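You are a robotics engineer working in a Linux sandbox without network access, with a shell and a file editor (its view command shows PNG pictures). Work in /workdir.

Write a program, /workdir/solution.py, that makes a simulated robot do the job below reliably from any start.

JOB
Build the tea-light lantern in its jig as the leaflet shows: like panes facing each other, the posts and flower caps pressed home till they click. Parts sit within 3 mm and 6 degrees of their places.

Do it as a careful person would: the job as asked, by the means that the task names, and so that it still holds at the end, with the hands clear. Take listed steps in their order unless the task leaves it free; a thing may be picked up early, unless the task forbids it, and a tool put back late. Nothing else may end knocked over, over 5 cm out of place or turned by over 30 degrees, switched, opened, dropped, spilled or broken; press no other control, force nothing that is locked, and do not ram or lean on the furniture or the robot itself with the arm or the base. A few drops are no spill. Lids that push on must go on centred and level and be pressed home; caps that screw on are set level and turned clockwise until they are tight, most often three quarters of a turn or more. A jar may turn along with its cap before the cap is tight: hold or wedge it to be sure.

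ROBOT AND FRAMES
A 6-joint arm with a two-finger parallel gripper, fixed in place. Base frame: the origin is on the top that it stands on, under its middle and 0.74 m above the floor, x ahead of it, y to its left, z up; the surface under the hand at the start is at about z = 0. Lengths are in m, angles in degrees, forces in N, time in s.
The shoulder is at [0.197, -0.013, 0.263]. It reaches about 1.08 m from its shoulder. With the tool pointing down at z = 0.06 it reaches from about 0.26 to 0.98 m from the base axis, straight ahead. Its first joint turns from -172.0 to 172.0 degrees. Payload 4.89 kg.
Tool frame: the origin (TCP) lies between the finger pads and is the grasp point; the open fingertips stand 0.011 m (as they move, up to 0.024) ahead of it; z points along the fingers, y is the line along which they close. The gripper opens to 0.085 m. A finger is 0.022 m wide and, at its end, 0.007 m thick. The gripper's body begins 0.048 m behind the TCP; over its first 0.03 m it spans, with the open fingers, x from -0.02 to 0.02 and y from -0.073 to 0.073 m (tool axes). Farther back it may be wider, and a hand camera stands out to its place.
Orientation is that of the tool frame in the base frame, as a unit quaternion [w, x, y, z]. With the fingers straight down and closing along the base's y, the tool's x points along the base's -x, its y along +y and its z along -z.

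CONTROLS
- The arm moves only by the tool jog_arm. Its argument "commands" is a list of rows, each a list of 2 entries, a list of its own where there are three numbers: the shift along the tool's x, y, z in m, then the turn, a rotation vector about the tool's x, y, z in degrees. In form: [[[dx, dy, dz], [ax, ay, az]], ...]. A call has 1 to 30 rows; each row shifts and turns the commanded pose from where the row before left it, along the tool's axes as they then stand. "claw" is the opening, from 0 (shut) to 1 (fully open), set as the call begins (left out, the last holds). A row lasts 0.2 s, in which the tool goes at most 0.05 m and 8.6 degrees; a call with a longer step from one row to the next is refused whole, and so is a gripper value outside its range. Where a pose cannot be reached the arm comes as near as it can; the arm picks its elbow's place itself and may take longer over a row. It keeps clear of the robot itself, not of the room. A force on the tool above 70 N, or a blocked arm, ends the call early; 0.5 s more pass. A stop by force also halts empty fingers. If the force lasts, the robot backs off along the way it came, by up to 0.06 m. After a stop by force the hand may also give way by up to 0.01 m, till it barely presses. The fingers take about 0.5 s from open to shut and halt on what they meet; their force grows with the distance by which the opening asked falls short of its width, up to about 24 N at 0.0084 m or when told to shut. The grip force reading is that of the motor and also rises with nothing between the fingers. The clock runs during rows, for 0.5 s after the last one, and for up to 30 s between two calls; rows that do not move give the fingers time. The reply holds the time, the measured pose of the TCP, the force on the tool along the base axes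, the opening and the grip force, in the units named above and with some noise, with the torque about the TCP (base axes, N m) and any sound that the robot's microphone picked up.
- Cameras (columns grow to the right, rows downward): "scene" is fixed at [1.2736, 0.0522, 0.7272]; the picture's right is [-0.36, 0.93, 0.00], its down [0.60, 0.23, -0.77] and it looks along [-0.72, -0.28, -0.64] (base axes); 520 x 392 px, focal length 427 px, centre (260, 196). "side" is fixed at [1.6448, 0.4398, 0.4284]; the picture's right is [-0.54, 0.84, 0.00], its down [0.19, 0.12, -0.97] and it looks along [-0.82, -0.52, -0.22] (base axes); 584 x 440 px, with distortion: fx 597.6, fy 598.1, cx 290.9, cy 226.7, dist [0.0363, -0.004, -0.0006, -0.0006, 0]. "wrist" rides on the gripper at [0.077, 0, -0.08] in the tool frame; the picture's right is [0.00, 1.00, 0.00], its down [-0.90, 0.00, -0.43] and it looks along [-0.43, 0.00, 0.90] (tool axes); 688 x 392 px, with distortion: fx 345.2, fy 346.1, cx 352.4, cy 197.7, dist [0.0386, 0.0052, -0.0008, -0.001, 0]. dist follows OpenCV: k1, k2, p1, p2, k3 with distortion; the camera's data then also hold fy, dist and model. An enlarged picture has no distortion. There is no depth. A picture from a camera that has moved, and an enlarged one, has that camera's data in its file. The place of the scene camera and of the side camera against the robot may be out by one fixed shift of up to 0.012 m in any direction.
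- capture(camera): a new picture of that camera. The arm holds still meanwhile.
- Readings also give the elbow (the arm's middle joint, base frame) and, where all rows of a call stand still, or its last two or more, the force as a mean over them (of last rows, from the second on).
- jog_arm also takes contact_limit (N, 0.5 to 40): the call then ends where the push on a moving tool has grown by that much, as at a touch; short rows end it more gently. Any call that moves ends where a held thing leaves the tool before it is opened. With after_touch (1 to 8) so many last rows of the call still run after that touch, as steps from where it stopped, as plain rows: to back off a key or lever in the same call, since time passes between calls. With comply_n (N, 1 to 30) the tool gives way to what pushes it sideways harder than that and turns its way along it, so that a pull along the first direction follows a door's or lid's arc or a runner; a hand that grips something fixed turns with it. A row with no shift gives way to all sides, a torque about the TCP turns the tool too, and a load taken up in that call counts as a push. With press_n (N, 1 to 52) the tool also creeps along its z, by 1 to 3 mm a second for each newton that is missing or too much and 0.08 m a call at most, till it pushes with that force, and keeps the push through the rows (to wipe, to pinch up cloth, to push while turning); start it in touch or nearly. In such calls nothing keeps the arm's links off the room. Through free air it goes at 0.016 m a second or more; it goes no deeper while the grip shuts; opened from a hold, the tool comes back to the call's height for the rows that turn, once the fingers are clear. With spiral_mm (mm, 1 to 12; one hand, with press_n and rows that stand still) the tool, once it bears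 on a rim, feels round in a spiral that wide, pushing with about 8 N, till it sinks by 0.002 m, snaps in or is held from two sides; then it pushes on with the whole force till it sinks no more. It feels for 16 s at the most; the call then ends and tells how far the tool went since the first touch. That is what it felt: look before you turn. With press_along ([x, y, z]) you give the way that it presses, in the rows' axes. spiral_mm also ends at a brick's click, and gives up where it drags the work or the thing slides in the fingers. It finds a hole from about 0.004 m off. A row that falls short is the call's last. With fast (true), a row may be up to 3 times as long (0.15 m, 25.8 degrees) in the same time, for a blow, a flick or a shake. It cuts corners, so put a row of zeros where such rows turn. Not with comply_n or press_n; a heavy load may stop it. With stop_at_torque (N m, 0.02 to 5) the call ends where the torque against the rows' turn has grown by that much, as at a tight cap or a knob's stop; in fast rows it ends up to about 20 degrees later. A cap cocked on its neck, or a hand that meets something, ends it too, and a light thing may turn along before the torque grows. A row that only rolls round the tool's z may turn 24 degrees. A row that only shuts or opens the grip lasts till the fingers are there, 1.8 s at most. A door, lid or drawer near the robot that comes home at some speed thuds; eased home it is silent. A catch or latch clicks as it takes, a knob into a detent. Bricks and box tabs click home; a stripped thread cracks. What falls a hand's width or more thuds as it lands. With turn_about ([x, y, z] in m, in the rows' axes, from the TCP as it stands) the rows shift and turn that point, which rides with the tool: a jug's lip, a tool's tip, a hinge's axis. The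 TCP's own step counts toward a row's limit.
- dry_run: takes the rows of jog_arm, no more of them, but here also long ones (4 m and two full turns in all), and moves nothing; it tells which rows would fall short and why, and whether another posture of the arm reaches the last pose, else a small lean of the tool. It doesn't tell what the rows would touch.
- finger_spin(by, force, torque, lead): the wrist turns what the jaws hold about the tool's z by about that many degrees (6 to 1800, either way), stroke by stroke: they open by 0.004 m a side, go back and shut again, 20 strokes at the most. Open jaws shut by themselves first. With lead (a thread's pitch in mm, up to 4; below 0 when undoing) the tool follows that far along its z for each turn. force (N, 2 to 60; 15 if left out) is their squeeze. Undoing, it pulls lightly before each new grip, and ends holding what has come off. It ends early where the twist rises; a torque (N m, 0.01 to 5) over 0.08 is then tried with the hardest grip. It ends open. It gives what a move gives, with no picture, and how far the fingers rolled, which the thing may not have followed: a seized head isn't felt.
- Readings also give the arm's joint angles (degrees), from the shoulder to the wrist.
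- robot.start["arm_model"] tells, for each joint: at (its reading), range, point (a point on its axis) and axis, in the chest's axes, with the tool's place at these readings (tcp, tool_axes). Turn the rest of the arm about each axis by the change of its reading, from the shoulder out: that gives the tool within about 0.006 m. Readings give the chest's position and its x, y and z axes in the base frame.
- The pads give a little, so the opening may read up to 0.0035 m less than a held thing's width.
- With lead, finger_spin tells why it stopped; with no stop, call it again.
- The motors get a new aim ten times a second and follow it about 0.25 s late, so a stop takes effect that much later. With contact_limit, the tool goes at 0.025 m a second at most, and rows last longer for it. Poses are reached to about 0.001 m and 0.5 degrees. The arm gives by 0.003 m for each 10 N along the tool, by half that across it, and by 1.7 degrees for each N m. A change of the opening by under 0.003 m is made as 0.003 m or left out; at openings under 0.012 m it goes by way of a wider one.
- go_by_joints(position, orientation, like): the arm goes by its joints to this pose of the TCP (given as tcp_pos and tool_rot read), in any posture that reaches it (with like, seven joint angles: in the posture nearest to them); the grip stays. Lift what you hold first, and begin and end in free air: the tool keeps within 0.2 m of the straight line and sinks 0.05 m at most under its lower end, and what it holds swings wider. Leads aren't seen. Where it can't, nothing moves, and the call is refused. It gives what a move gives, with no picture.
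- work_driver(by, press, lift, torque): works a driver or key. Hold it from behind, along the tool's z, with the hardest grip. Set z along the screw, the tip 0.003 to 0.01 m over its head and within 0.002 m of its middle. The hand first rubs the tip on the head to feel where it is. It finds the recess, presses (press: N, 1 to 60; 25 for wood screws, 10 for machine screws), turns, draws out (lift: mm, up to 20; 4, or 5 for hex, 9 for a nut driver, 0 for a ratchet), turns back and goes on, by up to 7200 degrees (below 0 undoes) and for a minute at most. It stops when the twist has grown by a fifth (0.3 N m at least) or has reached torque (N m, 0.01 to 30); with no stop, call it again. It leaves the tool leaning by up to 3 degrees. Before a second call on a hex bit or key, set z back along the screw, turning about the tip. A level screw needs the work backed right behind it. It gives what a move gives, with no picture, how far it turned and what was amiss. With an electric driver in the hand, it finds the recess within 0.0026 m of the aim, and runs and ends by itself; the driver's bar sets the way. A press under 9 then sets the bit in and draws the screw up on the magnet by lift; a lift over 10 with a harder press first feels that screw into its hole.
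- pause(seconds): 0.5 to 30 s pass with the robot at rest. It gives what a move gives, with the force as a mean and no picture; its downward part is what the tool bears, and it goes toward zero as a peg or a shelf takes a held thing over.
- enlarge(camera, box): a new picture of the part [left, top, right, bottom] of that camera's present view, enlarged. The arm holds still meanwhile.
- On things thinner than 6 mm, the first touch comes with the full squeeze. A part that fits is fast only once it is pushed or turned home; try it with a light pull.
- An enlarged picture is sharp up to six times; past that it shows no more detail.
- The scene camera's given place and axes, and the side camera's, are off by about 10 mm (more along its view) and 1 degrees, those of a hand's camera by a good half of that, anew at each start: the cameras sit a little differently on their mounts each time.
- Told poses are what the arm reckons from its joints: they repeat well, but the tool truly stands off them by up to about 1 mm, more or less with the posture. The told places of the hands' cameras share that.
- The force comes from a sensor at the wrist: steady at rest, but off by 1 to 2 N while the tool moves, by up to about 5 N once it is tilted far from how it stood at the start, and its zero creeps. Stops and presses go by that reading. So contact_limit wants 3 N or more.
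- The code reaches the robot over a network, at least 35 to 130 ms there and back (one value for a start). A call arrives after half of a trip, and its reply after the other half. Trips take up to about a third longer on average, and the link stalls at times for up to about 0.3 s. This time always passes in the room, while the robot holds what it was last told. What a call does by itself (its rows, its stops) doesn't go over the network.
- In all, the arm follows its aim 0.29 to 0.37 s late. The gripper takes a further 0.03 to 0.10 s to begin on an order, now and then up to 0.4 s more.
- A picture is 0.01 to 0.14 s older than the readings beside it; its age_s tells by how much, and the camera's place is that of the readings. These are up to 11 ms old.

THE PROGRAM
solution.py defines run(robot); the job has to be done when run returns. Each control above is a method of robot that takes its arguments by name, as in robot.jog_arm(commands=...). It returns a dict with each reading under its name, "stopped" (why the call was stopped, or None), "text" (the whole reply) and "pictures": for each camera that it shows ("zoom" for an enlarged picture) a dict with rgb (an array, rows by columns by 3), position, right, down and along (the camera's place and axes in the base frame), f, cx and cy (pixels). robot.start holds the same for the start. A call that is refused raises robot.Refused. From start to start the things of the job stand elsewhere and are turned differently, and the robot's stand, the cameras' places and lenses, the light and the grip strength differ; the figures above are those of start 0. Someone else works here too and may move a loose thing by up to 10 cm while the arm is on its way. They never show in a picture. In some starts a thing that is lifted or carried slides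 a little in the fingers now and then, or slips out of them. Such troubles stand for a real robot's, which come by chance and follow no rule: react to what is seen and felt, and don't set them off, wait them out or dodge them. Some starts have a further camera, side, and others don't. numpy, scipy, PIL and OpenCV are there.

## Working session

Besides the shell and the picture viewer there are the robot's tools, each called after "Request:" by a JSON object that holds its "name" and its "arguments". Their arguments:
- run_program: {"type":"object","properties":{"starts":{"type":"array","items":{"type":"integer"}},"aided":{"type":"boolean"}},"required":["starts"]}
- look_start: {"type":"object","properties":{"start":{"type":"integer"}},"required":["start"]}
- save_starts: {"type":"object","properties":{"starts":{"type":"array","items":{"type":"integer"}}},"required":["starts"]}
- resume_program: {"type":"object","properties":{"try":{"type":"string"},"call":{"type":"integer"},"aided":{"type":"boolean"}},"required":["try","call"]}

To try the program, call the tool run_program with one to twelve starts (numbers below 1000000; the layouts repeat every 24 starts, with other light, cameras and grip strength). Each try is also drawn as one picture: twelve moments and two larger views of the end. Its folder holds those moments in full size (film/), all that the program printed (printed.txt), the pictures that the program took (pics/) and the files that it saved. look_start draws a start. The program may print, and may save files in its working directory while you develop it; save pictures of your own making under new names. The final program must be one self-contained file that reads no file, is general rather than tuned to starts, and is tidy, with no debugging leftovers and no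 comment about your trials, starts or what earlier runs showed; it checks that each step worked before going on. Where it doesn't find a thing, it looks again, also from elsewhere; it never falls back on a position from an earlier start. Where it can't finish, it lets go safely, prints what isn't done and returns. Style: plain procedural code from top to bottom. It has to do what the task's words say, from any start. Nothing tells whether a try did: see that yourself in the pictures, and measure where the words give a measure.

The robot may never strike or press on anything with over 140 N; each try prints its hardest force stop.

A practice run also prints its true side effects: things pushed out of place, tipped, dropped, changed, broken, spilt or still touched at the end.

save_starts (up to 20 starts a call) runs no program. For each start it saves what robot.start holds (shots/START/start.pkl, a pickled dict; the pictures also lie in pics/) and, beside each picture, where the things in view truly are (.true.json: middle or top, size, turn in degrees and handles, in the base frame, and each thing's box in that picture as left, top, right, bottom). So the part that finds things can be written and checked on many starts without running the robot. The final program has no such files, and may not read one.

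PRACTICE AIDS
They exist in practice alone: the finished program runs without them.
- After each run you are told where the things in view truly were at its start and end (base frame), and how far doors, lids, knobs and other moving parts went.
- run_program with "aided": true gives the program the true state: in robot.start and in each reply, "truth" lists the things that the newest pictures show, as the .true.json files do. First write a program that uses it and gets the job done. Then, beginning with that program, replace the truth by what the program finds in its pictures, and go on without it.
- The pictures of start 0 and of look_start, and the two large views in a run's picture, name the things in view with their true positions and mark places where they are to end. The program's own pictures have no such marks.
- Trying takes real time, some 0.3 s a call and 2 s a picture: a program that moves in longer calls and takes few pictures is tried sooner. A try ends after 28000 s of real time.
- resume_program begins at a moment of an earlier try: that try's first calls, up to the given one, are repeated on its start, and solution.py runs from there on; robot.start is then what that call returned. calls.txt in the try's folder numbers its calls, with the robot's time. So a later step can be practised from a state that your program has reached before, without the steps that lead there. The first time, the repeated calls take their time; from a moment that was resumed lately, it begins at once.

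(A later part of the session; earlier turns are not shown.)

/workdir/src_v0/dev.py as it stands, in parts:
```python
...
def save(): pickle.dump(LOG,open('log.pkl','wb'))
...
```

Request:
{"name": "run_program", "arguments": {"starts": [206,207,208,209,210,211,212,213,214,215,216,217], "aided": false}}

```text
start 206: the program ran to its end; ended at 499 s after 337 calls; force stops 0; side effects: none; picture: runs/076_start206/film.png
truly, at the start (base frame, m): brass cup middle [0.111, -0.45, 0.006], turned -131.0 degrees; pink tea light middle [0.166, -0.62, 0.008], turned 136.0 degrees; orange pane middle [0.287, -0.801, 0.054], turned -91.0 degrees; blue pane middle [0.286, -0.916, 0.054], turned -91.0 degrees; orange pane middle [0.343, -0.917, 0.054], turned -91.0 degrees; blue pane middle [0.344, -0.802, 0.054], turned -91.0 degrees; roof frame middle [0.394, -0.322, 0.011], turned 4.0 degrees; corner post middle [0.175, -0.766, 0.068], turned -89.0 degrees; corner post middle [0.176, -0.821, 0.068], turned -89.0 degrees; corner post middle [0.177, -0.876, 0.068], turned -89.0 degrees; corner post middle [0.178, -0.931, 0.068], turned -89.0 degrees; flower cap middle [0.265, -0.159, 0.026], turned -72.0 degrees; flower cap middle [0.314, -0.143, 0.026], turned -22.0 degrees; flower cap middle [0.363, -0.126, 0.026], turned 28.0 degrees; flower cap middle [0.413, -0.11, 0.026], turned 78.0 degrees; peg strip middle [0.339, -0.134, 0.014], turned -72.0 degrees
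truly, at the end (base frame, m): brass cup middle [0.286, -0.551, 0.033], turned -117.0 degrees; pink tea light middle [0.286, -0.551, 0.037], turned 137.0 degrees; orange pane middle [0.333, -0.551, 0.075], turned -90.0 degrees; blue pane middle [0.285, -0.598, 0.075], turned 0.0 degrees; orange pane middle [0.238, -0.55, 0.075], turned -90.0 degrees; blue pane middle [0.286, -0.503, 0.075], turned 180.0 degrees; roof frame middle [0.286, -0.551, 0.136], turned 0.0 degrees; corner post middle [0.333, -0.503, 0.075], turned -90.0 degrees; corner post middle [0.333, -0.599, 0.075], turned -90.0 degrees; corner post middle [0.237, -0.502, 0.075], turned -90.0 degrees; corner post middle [0.237, -0.598, 0.075], turned 0.0 degrees; flower cap middle [0.238, -0.599, 0.144], turned -120.0 degrees; flower cap middle [0.238, -0.503, 0.144], turned -56.0 degrees; flower cap middle [0.334, -0.503, 0.144], turned 11.0 degrees; flower cap middle [0.334, -0.599, 0.144], turned 45.0 degrees; lantern foot middle [0.285, -0.551, 0.02], turned -90.0 degrees
The lantern is built.

start 207: the program ran to its end; ended at 549 s after 339 calls; force stops 0; side effects: none; picture: runs/076_start207/film.png
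truly, at the start (base frame, m): brass cup middle [0.722, -0.217, 0.006], turned 25.0 degrees; pink tea light middle [0.476, -0.148, 0.008], turned -67.0 degrees; orange pane middle [0.307, -0.409, 0.054], turned 171.0 degrees; blue pane middle [0.194, -0.392, 0.054], turned 171.0 degrees; orange pane middle [0.185, -0.448, 0.054], turned 171.0 degrees; blue pane middle [0.299, -0.465, 0.054], turned 171.0 degrees; roof frame middle [0.718, -0.341, 0.011], turned 171.0 degrees; corner post middle [0.313, -0.182, 0.068], turned -160.0 degrees; corner post middle [0.261, -0.201, 0.068], turned -160.0 degrees; corner post middle [0.21, -0.22, 0.068], turned -160.0 degrees; corner post middle [0.158, -0.24, 0.068], turned -160.0 degrees; flower cap middle [0.935, -0.195, 0.026], turned -178.0 degrees; flower cap middle [0.937, -0.247, 0.026], turned -128.0 degrees; flower cap middle [0.939, -0.299, 0.026], turned -78.0 degrees; flower cap middle [0.94, -0.351, 0.026], turned -28.0 degrees; post stand middle [0.236, -0.211, 0.01], turned -160.0 degrees
truly, at the end (base frame, m): brass cup middle [0.551, -0.286, 0.033], turned 11.0 degrees; pink tea light middle [0.55, -0.286, 0.037], turned -101.0 degrees; orange pane middle [0.551, -0.334, 0.075], turned -180.0 degrees; blue pane middle [0.503, -0.286, 0.075], turned -90.0 degrees; orange pane middle [0.551, -0.238, 0.075], turned -180.0 degrees; blue pane middle [0.599, -0.285, 0.075], turned -90.0 degrees; roof frame middle [0.551, -0.286, 0.136], turned 180.0 degrees; corner post middle [0.503, -0.334, 0.075], turned -180.0 degrees; corner post middle [0.599, -0.334, 0.075], turned -90.0 degrees; corner post middle [0.599, -0.238, 0.075], turned -90.0 degrees; corner post middle [0.503, -0.238, 0.075], turned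 -90.0 degrees; flower cap middle [0.503, -0.334, 0.144], turned 165.0 degrees; flower cap middle [0.599, -0.334, 0.144], turned -164.0 degrees; flower cap middle [0.503, -0.238, 0.144], turned -123.0 degrees; flower cap middle [0.599, -0.238, 0.144], turned -45.0 degrees; lantern foot middle [0.551, -0.286, 0.02], turned 180.0 degrees
The lantern is built.

start 208: the program ran to its end; ended at 521 s after 348 calls; force stops 0; side effects: none; picture: runs/076_start208/film.png
truly, at the start (base frame, m): brass cup middle [0.525, 0.437, 0.006], turned 87.0 degrees; pink tea light middle [0.834, 0.643, 0.008], turned 172.0 degrees; orange pane middle [0.437, 0.021, 0.054], turned -152.0 degrees; blue pane middle [0.336, -0.034, 0.054], turned -152.0 degrees; orange pane middle [0.363, -0.084, 0.054], turned -152.0 degrees; blue pane middle [0.464, -0.029, 0.054], turned -152.0 degrees; roof frame middle [0.859, 0.267, 0.011], turned -145.0 degrees; corner post middle [0.346, 0.306, 0.068], turned -115.0 degrees; corner post middle [0.323, 0.256, 0.068], turned -115.0 degrees; corner post middle [0.3, 0.206, 0.068], turned -115.0 degrees; corner post middle [0.277, 0.156, 0.068], turned -115.0 degrees; flower cap middle [0.625, 0.558, 0.026], turned -118.0 degrees; flower cap middle [0.671, 0.534, 0.026], turned -68.0 degrees; flower cap middle [0.717, 0.509, 0.026], turned -18.0 degrees; flower cap middle [0.763, 0.484, 0.026], turned 32.0 degrees; lantern foot middle [0.555, 0.223, 0.02], turned -135.0 degrees
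truly, at the end (base frame, m): brass cup middle [0.555, 0.223, 0.033], turned 75.0 degrees; pink tea light middle [0.556, 0.223, 0.037], turned -169.0 degrees; orange pane middle [0.59, 0.189, 0.075], turned -135.0 degrees; blue pane middle [0.522, 0.188, 0.075], turned -45.0 degrees; orange pane middle [0.521, 0.257, 0.075], turned -135.0 degrees; blue pane middle [0.589, 0.257, 0.075], turned -45.0 degrees; roof frame middle [0.556, 0.223, 0.136], turned -135.0 degrees; corner post middle [0.556, 0.155, 0.075], turned -135.0 degrees; corner post middle [0.624, 0.223, 0.075], turned -135.0 degrees; corner post middle [0.556, 0.291, 0.075], turned -135.0 degrees; corner post middle [0.488, 0.223, 0.075], turned -135.0 degrees; flower cap middle [0.556, 0.155, 0.144], turned -150.0 degrees; flower cap middle [0.556, 0.291, 0.144], turned -99.0 degrees; flower cap middle [0.488, 0.223, 0.144], turned -20.0 degrees; flower cap middle [0.624, 0.223, 0.144], turned 15.0 degrees; lantern foot middle [0.556, 0.223, 0.02], turned -135.0 degrees
The lantern is built.

start 209: the program ran to its end; ended at 529 s after 337 calls; force stops 0; side effects: none; picture: runs/076_start209/film.png
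truly, at the start (base frame, m): brass cup middle [0.468, 0.32, 0.006], turned 84.0 degrees; pink tea light middle [0.669, 0.044, 0.008], turned -179.0 degrees; orange pane middle [0.543, 0.003, 0.054], turned -139.0 degrees; blue pane middle [0.456, -0.072, 0.054], turned -139.0 degrees; orange pane middle [0.494, -0.116, 0.054], turned -139.0 degrees; blue pane middle [0.581, -0.04, 0.054], turned -139.0 degrees; roof frame middle [0.789, 0.262, 0.011], turned -53.0 degrees; corner post middle [0.462, 0.071, 0.068], turned -128.0 degrees; corner post middle [0.428, 0.027, 0.068], turned -128.0 degrees; corner post middle [0.394, -0.016, 0.068], turned -128.0 degrees; corner post middle [0.36, -0.059, 0.068], turned -128.0 degrees; flower cap middle [0.804, 0.491, 0.026], turned -148.0 degrees; flower cap middle [0.832, 0.447, 0.026], turned -98.0 degrees; flower cap middle [0.859, 0.403, 0.026], turned -48.0 degrees; flower cap middle [0.886, 0.359, 0.026], turned 2.0 degrees; pane stand middle [0.518, -0.056, 0.013], turned -139.0 degrees
truly, at the end (base frame, m): brass cup middle [0.59, 0.188, 0.033], turned 68.0 degrees; pink tea light middle [0.591, 0.188, 0.037], turned -148.0 degrees; orange pane middle [0.557, 0.222, 0.075], turned -135.0 degrees; blue pane middle [0.557, 0.153, 0.075], turned -45.0 degrees; orange pane middle [0.625, 0.154, 0.075], turned -135.0 degrees; blue pane middle [0.626, 0.221, 0.075], turned -45.0 degrees; roof frame middle [0.592, 0.188, 0.136], turned -45.0 degrees; corner post middle [0.591, 0.255, 0.075], turned -135.0 degrees; corner post middle [0.659, 0.187, 0.075], turned -135.0 degrees; corner post middle [0.591, 0.12, 0.075], turned -135.0 degrees; corner post middle [0.523, 0.188, 0.075], turned -45.0 degrees; flower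 cap middle [0.524, 0.188, 0.144], turned 163.0 degrees; flower cap middle [0.592, 0.255, 0.144], turned -99.0 degrees; flower cap middle [0.66, 0.187, 0.144], turned -64.0 degrees; flower cap middle [0.591, 0.12, 0.144], turned -15.0 degrees; lantern foot middle [0.591, 0.187, 0.02], turned -135.0 degrees
The lantern is built.

start 210: the program ran to its end; ended at 545 s after 344 calls; force stops 0; side effects: none; picture: runs/076_start210/film.png
truly, at the start (base frame, m): brass cup middle [0.418, -0.444, 0.006], turned -3.0 degrees; pink tea light middle [0.372, -0.237, 0.008], turned 118.0 degrees; orange pane middle [0.332, -0.771, 0.054], turned -66.0 degrees; blue pane middle [0.379, -0.876, 0.054], turned -66.0 degrees; orange pane middle [0.431, -0.853, 0.054], turned -66.0 degrees; blue pane middle [0.384, -0.748, 0.054], turned -66.0 degrees; roof frame middle [0.307, -0.358, 0.011], turned 2.0 degrees; corner post middle [0.085, -0.722, 0.068], turned -81.0 degrees; corner post middle [0.094, -0.776, 0.068], turned -81.0 degrees; corner post middle [0.102, -0.83, 0.068], turned -81.0 degrees; corner post middle [0.111, -0.885, 0.068], turned -81.0 degrees; flower cap middle [0.25, -0.132, 0.026], turned -98.0 degrees; flower cap middle [0.302, -0.139, 0.026], turned -48.0 degrees; flower cap middle [0.353, -0.146, 0.026], turned 2.0 degrees; flower cap middle [0.405, -0.153, 0.026], turned 52.0 degrees; lantern foot middle [0.285, -0.55, 0.02], turned -90.0 degrees
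truly, at the end (base frame, m): brass cup middle [0.285, -0.551, 0.033], turned -17.0 degrees; pink tea light middle [0.285, -0.551, 0.037], turned 102.0 degrees; orange pane middle [0.333, -0.551, 0.075], turned -90.0 degrees; blue pane middle [0.286, -0.599, 0.075], turned 0.0 degrees; orange pane middle [0.237, -0.551, 0.075], turned -90.0 degrees; blue pane middle [0.286, -0.503, 0.075], turned 0.0 degrees; roof frame middle [0.285, -0.551, 0.136], turned 0.0 degrees; corner post middle [0.333, -0.599, 0.075], turned -90.0 degrees; corner post middle [0.237, -0.503, 0.075], turned -90.0 degrees; corner post middle [0.333, -0.503, 0.075], turned -90.0 degrees; corner post middle [0.237, -0.599, 0.075], turned -90.0 degrees; flower cap middle [0.237, -0.599, 0.144], turned -106.0 degrees; flower cap middle [0.237, -0.503, 0.144], turned -56.0 degrees; flower cap middle [0.333, -0.503, 0.144], turned -4.0 degrees; flower cap middle [0.333, -0.599, 0.144], turned 45.0 degrees; lantern foot middle [0.285, -0.551, 0.02], turned -90.0 degrees
The lantern is built.

start 211: the program ran to its end; ended at 525 s after 342 calls; force stops 0; side effects: none; picture: runs/076_start211/film.png
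truly, at the start (base frame, m): brass cup middle [0.541, 0.485, 0.006], turned -15.0 degrees; pink tea light middle [0.707, 0.445, 0.008], turned 95.0 degrees; orange pane middle [0.462, -0.024, 0.054], turned -125.0 degrees; blue pane middle [0.396, -0.118, 0.054], turned -125.0 degrees; orange pane middle [0.442, -0.151, 0.054], turned -125.0 degrees; blue pane middle [0.508, -0.057, 0.054], turned -125.0 degrees; roof frame middle [0.785, 0.331, 0.011], turned 74.0 degrees; corner post middle [0.383, 0.152, 0.068], turned -117.0 degrees; corner post middle [0.358, 0.103, 0.068], turned -117.0 degrees; corner post middle [0.333, 0.054, 0.068], turned -117.0 degrees; corner post middle [0.308, 0.005, 0.068], turned -117.0 degrees; flower cap middle [0.83, 0.501, 0.026], turned -139.0 degrees; flower cap middle [0.864, 0.462, 0.026], turned -89.0 degrees; flower cap middle [0.898, 0.422, 0.026], turned -39.0 degrees; flower cap middle [0.933, 0.383, 0.026], turned 11.0 degrees; lantern foot middle [0.59, 0.187, 0.02], turned -135.0 degrees
truly, at the end (base frame, m): brass cup middle [0.591, 0.188, 0.033], turned -44.0 degrees; pink tea light middle [0.592, 0.187, 0.037], turned 110.0 degrees; orange pane middle [0.625, 0.153, 0.075], turned -135.0 degrees; blue pane middle [0.558, 0.154, 0.075], turned -45.0 degrees; orange pane middle [0.558, 0.222, 0.075], turned -135.0 degrees; blue pane middle [0.626, 0.221, 0.075], turned -45.0 degrees; roof frame middle [0.592, 0.188, 0.136], turned 45.0 degrees; corner post middle [0.591, 0.12, 0.075], turned -135.0 degrees; corner post middle [0.659, 0.188, 0.075], turned -135.0 degrees; corner post middle [0.591, 0.255, 0.075], turned -135.0 degrees; corner post middle [0.523, 0.188, 0.075], turned -45.0 degrees; flower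 cap middle [0.592, 0.12, 0.144], turned -165.0 degrees; flower cap middle [0.66, 0.188, 0.144], turned -115.0 degrees; flower cap middle [0.524, 0.188, 0.144], turned -49.0 degrees; flower cap middle [0.592, 0.256, 0.144], turned 30.0 degrees; lantern foot middle [0.591, 0.188, 0.02], turned -135.0 degrees
The lantern is built.

start 212: the program ran to its end; ended at 496 s after 340 calls; force stops 0; side effects: none; picture: runs/076_start212/film.png
truly, at the start (base frame, m): brass cup middle [0.43, 0.313, 0.006], turned 99.0 degrees; pink tea light middle [0.689, 0.122, 0.008], turned 3.0 degrees; orange pane middle [0.482, 0.076, 0.054], turned -133.0 degrees; blue pane middle [0.404, -0.009, 0.054], turned -133.0 degrees; orange pane middle [0.446, -0.047, 0.054], turned -133.0 degrees; blue pane middle [0.524, 0.037, 0.054], turned -133.0 degrees; roof frame middle [0.835, 0.284, 0.011], turned -133.0 degrees; corner post middle [0.406, 0.176, 0.068], turned -157.0 degrees; corner post middle [0.355, 0.155, 0.068], turned -157.0 degrees; corner post middle [0.305, 0.134, 0.068], turned -157.0 degrees; corner post middle [0.254, 0.112, 0.068], turned -157.0 degrees; flower cap middle [0.725, 0.529, 0.026], turned -170.0 degrees; flower cap middle [0.734, 0.478, 0.026], turned -120.0 degrees; flower cap middle [0.742, 0.427, 0.026], turned -70.0 degrees; flower cap middle [0.751, 0.375, 0.026], turned -20.0 degrees
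truly, at the end (base frame, m): brass cup middle [0.592, 0.188, 0.033], turned 83.0 degrees; pink tea light middle [0.592, 0.187, 0.037], turned 10.0 degrees; orange pane middle [0.625, 0.153, 0.075], turned -135.0 degrees; blue pane middle [0.558, 0.154, 0.075], turned -45.0 degrees; orange pane middle [0.558, 0.222, 0.075], turned -135.0 degrees; blue pane middle [0.625, 0.222, 0.075], turned -45.0 degrees; roof frame middle [0.592, 0.188, 0.136], turned -135.0 degrees; corner post middle [0.591, 0.12, 0.075], turned -135.0 degrees; corner post middle [0.659, 0.187, 0.075], turned -135.0 degrees; corner post middle [0.591, 0.255, 0.075], turned -135.0 degrees; corner post middle [0.523, 0.188, 0.075], turned -135.0 degrees; flower cap middle [0.524, 0.188, 0.144], turned 135.0 degrees; flower cap middle [0.592, 0.256, 0.144], turned -131.0 degrees; flower cap middle [0.66, 0.188, 0.144], turned -95.0 degrees; flower cap middle [0.592, 0.12, 0.144], turned -45.0 degrees; lantern foot middle [0.591, 0.187, 0.02], turned -135.0 degrees
The lantern is built.

start 213: the program ran to its end; ended at 512 s after 338 calls; force stops 0; side effects: none; picture: runs/076_start213/film.png
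truly, at the start (base frame, m): brass cup middle [0.665, -0.4, 0.006], turned -118.0 degrees; pink tea light middle [0.792, -0.019, 0.008], turned -12.0 degrees; orange pane middle [0.378, -0.364, 0.054], turned -174.0 degrees; blue pane middle [0.263, -0.377, 0.054], turned -174.0 degrees; orange pane middle [0.27, -0.434, 0.054], turned -174.0 degrees; blue pane middle [0.384, -0.421, 0.054], turned -174.0 degrees; roof frame middle [0.736, -0.262, 0.011], turned -167.0 degrees; corner post middle [0.419, -0.105, 0.068], turned -175.0 degrees; corner post middle [0.365, -0.11, 0.068], turned -175.0 degrees; corner post middle [0.31, -0.114, 0.068], turned -175.0 degrees; corner post middle [0.255, -0.119, 0.068], turned -175.0 degrees; flower cap middle [0.924, -0.181, 0.026], turned -143.0 degrees; flower cap middle [0.955, -0.223, 0.026], turned -93.0 degrees; flower cap middle [0.986, -0.265, 0.026], turned -43.0 degrees; flower cap middle [1.018, -0.306, 0.026], turned 7.0 degrees; leaflet middle [0.465, -0.62, 0.133], turned 180.0 degrees
truly, at the end (base frame, m): brass cup middle [0.55, -0.285, 0.033], turned -119.0 degrees; pink tea light middle [0.55, -0.286, 0.037], turned -57.0 degrees; orange pane middle [0.551, -0.238, 0.075], turned -180.0 degrees; blue pane middle [0.502, -0.285, 0.075], turned -90.0 degrees; orange pane middle [0.55, -0.334, 0.075], turned 180.0 degrees; blue pane middle [0.598, -0.286, 0.075], turned -90.0 degrees; roof frame middle [0.551, -0.285, 0.136], turned -180.0 degrees; corner post middle [0.502, -0.334, 0.075], turned 180.0 degrees; corner post middle [0.598, -0.334, 0.075], turned -180.0 degrees; corner post middle [0.598, -0.238, 0.075], turned -180.0 degrees; corner post middle [0.502, -0.238, 0.075], turned -90.0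 degrees; flower cap middle [0.503, -0.334, 0.144], turned -165.0 degrees; flower cap middle [0.599, -0.333, 0.144], turned -129.0 degrees; flower cap middle [0.598, -0.237, 0.144], turned -64.0 degrees; flower cap middle [0.502, -0.238, 0.144], turned -15.0 degrees; lantern foot middle [0.55, -0.286, 0.02], turned -180.0 degrees
The lantern is built.

start 214: the program ran to its end; ended at 508 s after 340 calls; force stops 0; side effects: none; picture: runs/076_start214/film.png
truly, at the start (base frame, m): brass cup middle [0.437, -0.432, 0.006], turned 28.0 degrees; pink tea light middle [0.789, -0.108, 0.008], turned -111.0 degrees; orange pane middle [0.306, -0.341, 0.054], turned -169.0 degrees; blue pane middle [0.193, -0.363, 0.054], turned -169.0 degrees; orange pane middle [0.204, -0.419, 0.054], turned -169.0 degrees; blue pane middle [0.317, -0.397, 0.054], turned -169.0 degrees; roof frame middle [0.74, -0.249, 0.011], turned -170.0 degrees; corner post middle [0.438, -0.128, 0.068], turned -169.0 degrees; corner post middle [0.384, -0.139, 0.068], turned -169.0 degrees; corner post middle [0.33, -0.15, 0.068], turned -169.0 degrees; corner post middle [0.276, -0.161, 0.068], turned -169.0 degrees; flower cap middle [0.927, -0.192, 0.026], turned -142.0 degrees; flower cap middle [0.959, -0.233, 0.026], turned -92.0 degrees; flower cap middle [0.991, -0.275, 0.026], turned -42.0 degrees; flower cap middle [1.023, -0.316, 0.026], turned 8.0 degrees; post stand middle [0.357, -0.145, 0.01], turned -169.0 degrees
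truly, at the end (base frame, m): brass cup middle [0.55, -0.286, 0.033], turned 43.0 degrees; pink tea light middle [0.551, -0.286, 0.037], turned -99.0 degrees; orange pane middle [0.551, -0.237, 0.075], turned 180.0 degrees; blue pane middle [0.503, -0.286, 0.075], turned -90.0 degrees; orange pane middle [0.551, -0.333, 0.075], turned -180.0 degrees; blue pane middle [0.599, -0.285, 0.075], turned -90.0 degrees; roof frame middle [0.551, -0.286, 0.136], turned -180.0 degrees; corner post middle [0.503, -0.334, 0.075], turned 180.0 degrees; corner post middle [0.599, -0.333, 0.075], turned 180.0 degrees; corner post middle [0.598, -0.237, 0.075], turned -180.0 degrees; corner post middle [0.502, -0.238, 0.075], turned -180.0 degrees; flower cap middle [0.503, -0.334, 0.144], turned -166.0 degrees; flower cap middle [0.599, -0.334, 0.144], turned -115.0 degrees; flower cap middle [0.599, -0.238, 0.144], turned -50.0 degrees; flower cap middle [0.503, -0.238, 0.144], turned -11.0 degrees; lantern foot middle [0.55, -0.285, 0.02], turned -180.0 degrees
The lantern is built.

start 215: the program ran to its end; ended at 532 s after 340 calls; force stops 0; side effects: none; picture: runs/076_start215/film.png
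truly, at the start (base frame, m): brass cup middle [0.389, 0.247, 0.006], turned 153.0 degrees; pink tea light middle [0.548, 0.31, 0.008], turned -149.0 degrees; orange pane middle [0.526, -0.04, 0.054], turned -159.0 degrees; blue pane middle [0.419, -0.082, 0.054], turned -159.0 degrees; orange pane middle [0.44, -0.135, 0.054], turned -159.0 degrees; blue pane middle [0.547, -0.093, 0.054], turned -159.0 degrees; roof frame middle [0.811, 0.291, 0.011], turned -125.0 degrees; corner post middle [0.384, 0.086, 0.068], turned -119.0 degrees; corner post middle [0.357, 0.038, 0.068], turned -119.0 degrees; corner post middle [0.331, -0.01, 0.068], turned -119.0 degrees; corner post middle [0.304, -0.058, 0.068], turned -119.0 degrees; flower cap middle [0.814, 0.608, 0.026], turned -171.0 degrees; flower cap middle [0.822, 0.556, 0.026], turned -121.0 degrees; flower cap middle [0.83, 0.505, 0.026], turned -71.0 degrees; flower cap middle [0.838, 0.454, 0.026], turned -21.0 degrees; leaflet middle [0.866, -0.032, 0.133], turned -137.0 degrees
truly, at the end (base frame, m): brass cup middle [0.592, 0.188, 0.033], turned 138.0 degrees; pink tea light middle [0.591, 0.188, 0.037], turned -148.0 degrees; orange pane middle [0.625, 0.154, 0.075], turned -134.0 degrees; blue pane middle [0.557, 0.153, 0.075], turned -45.0 degrees; orange pane middle [0.558, 0.221, 0.075], turned -135.0 degrees; blue pane middle [0.624, 0.222, 0.075], turned -45.0 degrees; roof frame middle [0.591, 0.188, 0.136], turned -135.0 degrees; corner post middle [0.591, 0.12, 0.075], turned -135.0 degrees; corner post middle [0.659, 0.188, 0.075], turned -135.0 degrees; corner post middle [0.591, 0.255, 0.075], turned -45.0 degrees; corner post middle [0.523, 0.187, 0.075], turned -45.0 degrees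; flower cap middle [0.524, 0.188, 0.144], turned 165.0 degrees; flower cap middle [0.591, 0.256, 0.144], turned -144.0 degrees; flower cap middle [0.659, 0.188, 0.144], turned -94.0 degrees; flower cap middle [0.592, 0.12, 0.144], turned -60.0 degrees; lantern foot middle [0.591, 0.188, 0.02], turned -135.0 degrees
The lantern is built.

start 216: the program ran to its end; ended at 542 s after 344 calls; force stops 0; side effects: none; picture: runs/076_start216/film.png
truly, at the start (base frame, m): brass cup middle [0.489, -0.433, 0.006], turned 7.0 degrees; pink tea light middle [0.929, -0.476, 0.008], turned -53.0 degrees; orange pane middle [0.347, -0.329, 0.054], turned -162.0 degrees; blue pane middle [0.238, -0.364, 0.054], turned -162.0 degrees; orange pane middle [0.255, -0.418, 0.054], turned -162.0 degrees; blue pane middle [0.364, -0.384, 0.054], turned -162.0 degrees; roof frame middle [0.777, -0.284, 0.011], turned -53.0 degrees; corner post middle [0.496, -0.146, 0.068], turned 163.0 degrees; corner post middle [0.443, -0.13, 0.068], turned 163.0 degrees; corner post middle [0.39, -0.114, 0.068], turned 163.0 degrees; corner post middle [0.338, -0.098, 0.068], turned 163.0 degrees; flower cap middle [0.935, -0.227, 0.026], turned 180.0 degrees; flower cap middle [0.935, -0.279, 0.026], turned -130.0 degrees; flower cap middle [0.935, -0.331, 0.026], turned -80.0 degrees; flower cap middle [0.935, -0.383, 0.026], turned -30.0 degrees; pane stand middle [0.301, -0.374, 0.013], turned -162.0 degrees
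truly, at the end (base frame, m): brass cup middle [0.551, -0.285, 0.033], turned 21.0 degrees; pink tea light middle [0.55, -0.286, 0.037], turned -23.0 degrees; orange pane middle [0.55, -0.333, 0.075], turned -180.0 degrees; blue pane middle [0.502, -0.286, 0.075], turned -90.0 degrees; orange pane middle [0.551, -0.238, 0.075], turned 180.0 degrees; blue pane middle [0.598, -0.286, 0.075], turned -90.0 degrees; roof frame middle [0.551, -0.286, 0.136], turned -90.0 degrees; corner post middle [0.599, -0.238, 0.075], turned 180.0 degrees; corner post middle [0.599, -0.334, 0.075], turned 180.0 degrees; corner post middle [0.503, -0.334, 0.075], turned -180.0 degrees; corner post middle [0.503, -0.238, 0.075], turned 180.0 degrees; flower cap middle [0.503, -0.334, 0.144], turned 165.0 degrees; flower cap middle [0.599, -0.334, 0.144], turned -145.0 degrees; flower cap middle [0.599, -0.238, 0.144], turned -94.0 degrees; flower cap middle [0.503, -0.238, 0.144], turned -30.0 degrees; lantern foot middle [0.551, -0.286, 0.02], turned 180.0 degrees
The lantern is built.

start 217: the program ran to its end; ended at 513 s after 343 calls; force stops 0; side effects: none; picture: runs/076_start217/film.png
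truly, at the start (base frame, m): brass cup middle [0.801, -0.182, 0.006], turned 99.0 degrees; pink tea light middle [1.06, -0.29, 0.008], turned 101.0 degrees; orange pane middle [0.376, -0.397, 0.054], turned -173.0 degrees; blue pane middle [0.262, -0.411, 0.054], turned -173.0 degrees; orange pane middle [0.268, -0.468, 0.054], turned -173.0 degrees; blue pane middle [0.382, -0.454, 0.054], turned -173.0 degrees; roof frame middle [0.543, -0.081, 0.011], turned 176.0 degrees; corner post middle [0.402, -0.294, 0.068], turned -172.0 degrees; corner post middle [0.347, -0.302, 0.068], turned -172.0 degrees; corner post middle [0.293, -0.31, 0.068], turned -172.0 degrees; corner post middle [0.239, -0.317, 0.068], turned -172.0 degrees; flower cap middle [0.941, -0.238, 0.026], turned -180.0 degrees; flower cap middle [0.941, -0.29, 0.026], turned -130.0 degrees; flower cap middle [0.942, -0.342, 0.026], turned -80.0 degrees; flower cap middle [0.942, -0.394, 0.026], turned -30.0 degrees
truly, at the end (base frame, m): brass cup middle [0.551, -0.285, 0.033], turned 78.0 degrees; pink tea light middle [0.551, -0.284, 0.037], turned 104.0 degrees; orange pane middle [0.55, -0.334, 0.075], turned -180.0 degrees; blue pane middle [0.503, -0.286, 0.075], turned -90.0 degrees; orange pane middle [0.551, -0.238, 0.075], turned -180.0 degrees; blue pane middle [0.599, -0.286, 0.075], turned -90.0 degrees; roof frame middle [0.551, -0.286, 0.136], turned -180.0 degrees; corner post middle [0.502, -0.238, 0.075], turned -180.0 degrees; corner post middle [0.598, -0.237, 0.075], turned -180.0 degrees; corner post middle [0.599, -0.333, 0.075], turned -180.0 degrees; corner post middle [0.503, -0.334, 0.075], turned 180.0 degrees; flower cap middle [0.503, -0.334, 0.144], turned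 166.0 degrees; flower cap middle [0.599, -0.334, 0.144], turned -142.0 degrees; flower cap middle [0.503, -0.238, 0.144], turned -111.0 degrees; flower cap middle [0.599, -0.238, 0.144], turned -45.0 degrees; lantern foot middle [0.55, -0.285, 0.02], turned -180.0 degrees
The lantern is built.
```

```bash
cd /workdir && python3 - <<'E'
from PIL import Image, ImageDraw
import glob
W,H=390,294
sheet=Image.new('RGB',(4*W,3*H))
for k,s in enumerate(range(206,218)):
    im=Image.open(sorted(glob.glob(f'runs/076_start{s}/film/*'))[-1]).convert('RGB').resize((W,H),Image.LANCZOS)
    ImageDraw.Draw(im).text((4,4),str(s),fill=(255,0,0)); sheet.paste(im,(k%4*W,k//4*H))
sheet.save('pics/ends_076.png')
E
cmp solution.py final_d.py && cmp solution.py runs/076_start217/solution.py && echo same
grep -nE "open\(|truth|pickle|import |ONLY|DROPS|start [0-9]" solution.py
grep -h -v "is built" runs/07[3-6]_start*/printed.txt | sort | uniq -c; grep -l -v "is built" runs/07[3-6]_start*/printed.txt
```

```text
same
6:import cv2
7:import numpy as np
8:from scipy.ndimage import gaussian_filter1d
9:from scipy.optimize import least_squares
10:from scipy.spatial.transform import Rotation
      2 The cup: it slipped out of the fingers.
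      2 The post: it has to be put down and taken anew.
      3 The post: it slipped out of the fingers.
      1 The post: it would not go in.
runs/073_start182/printed.txt
runs/073_start188/printed.txt
runs/074_start202/printed.txt
runs/075_start150/printed.txt
```

View /workdir/pics/ends_076.png

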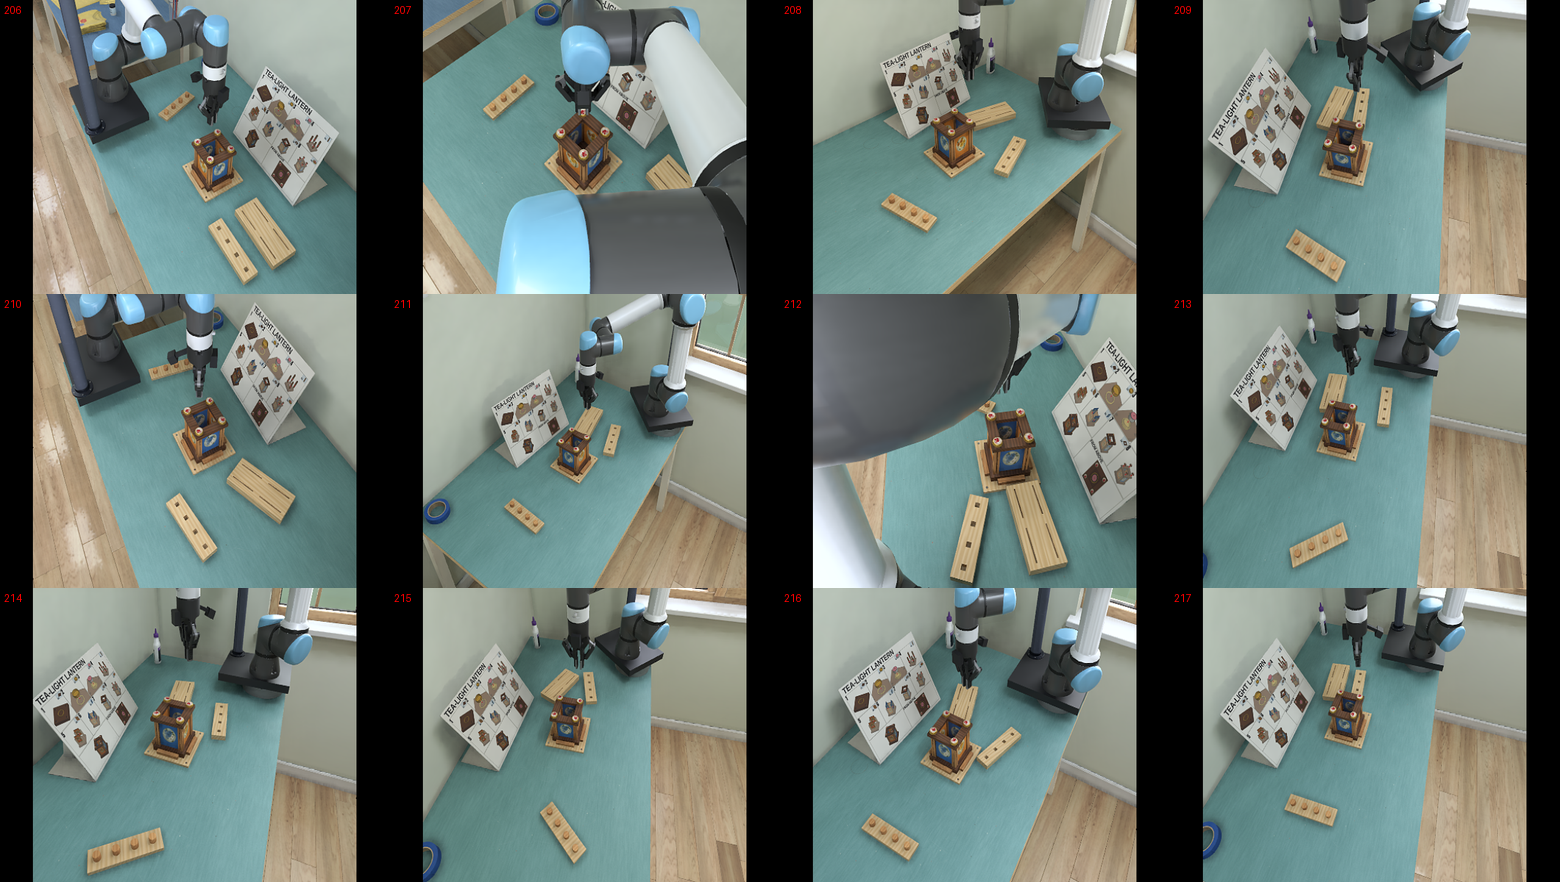

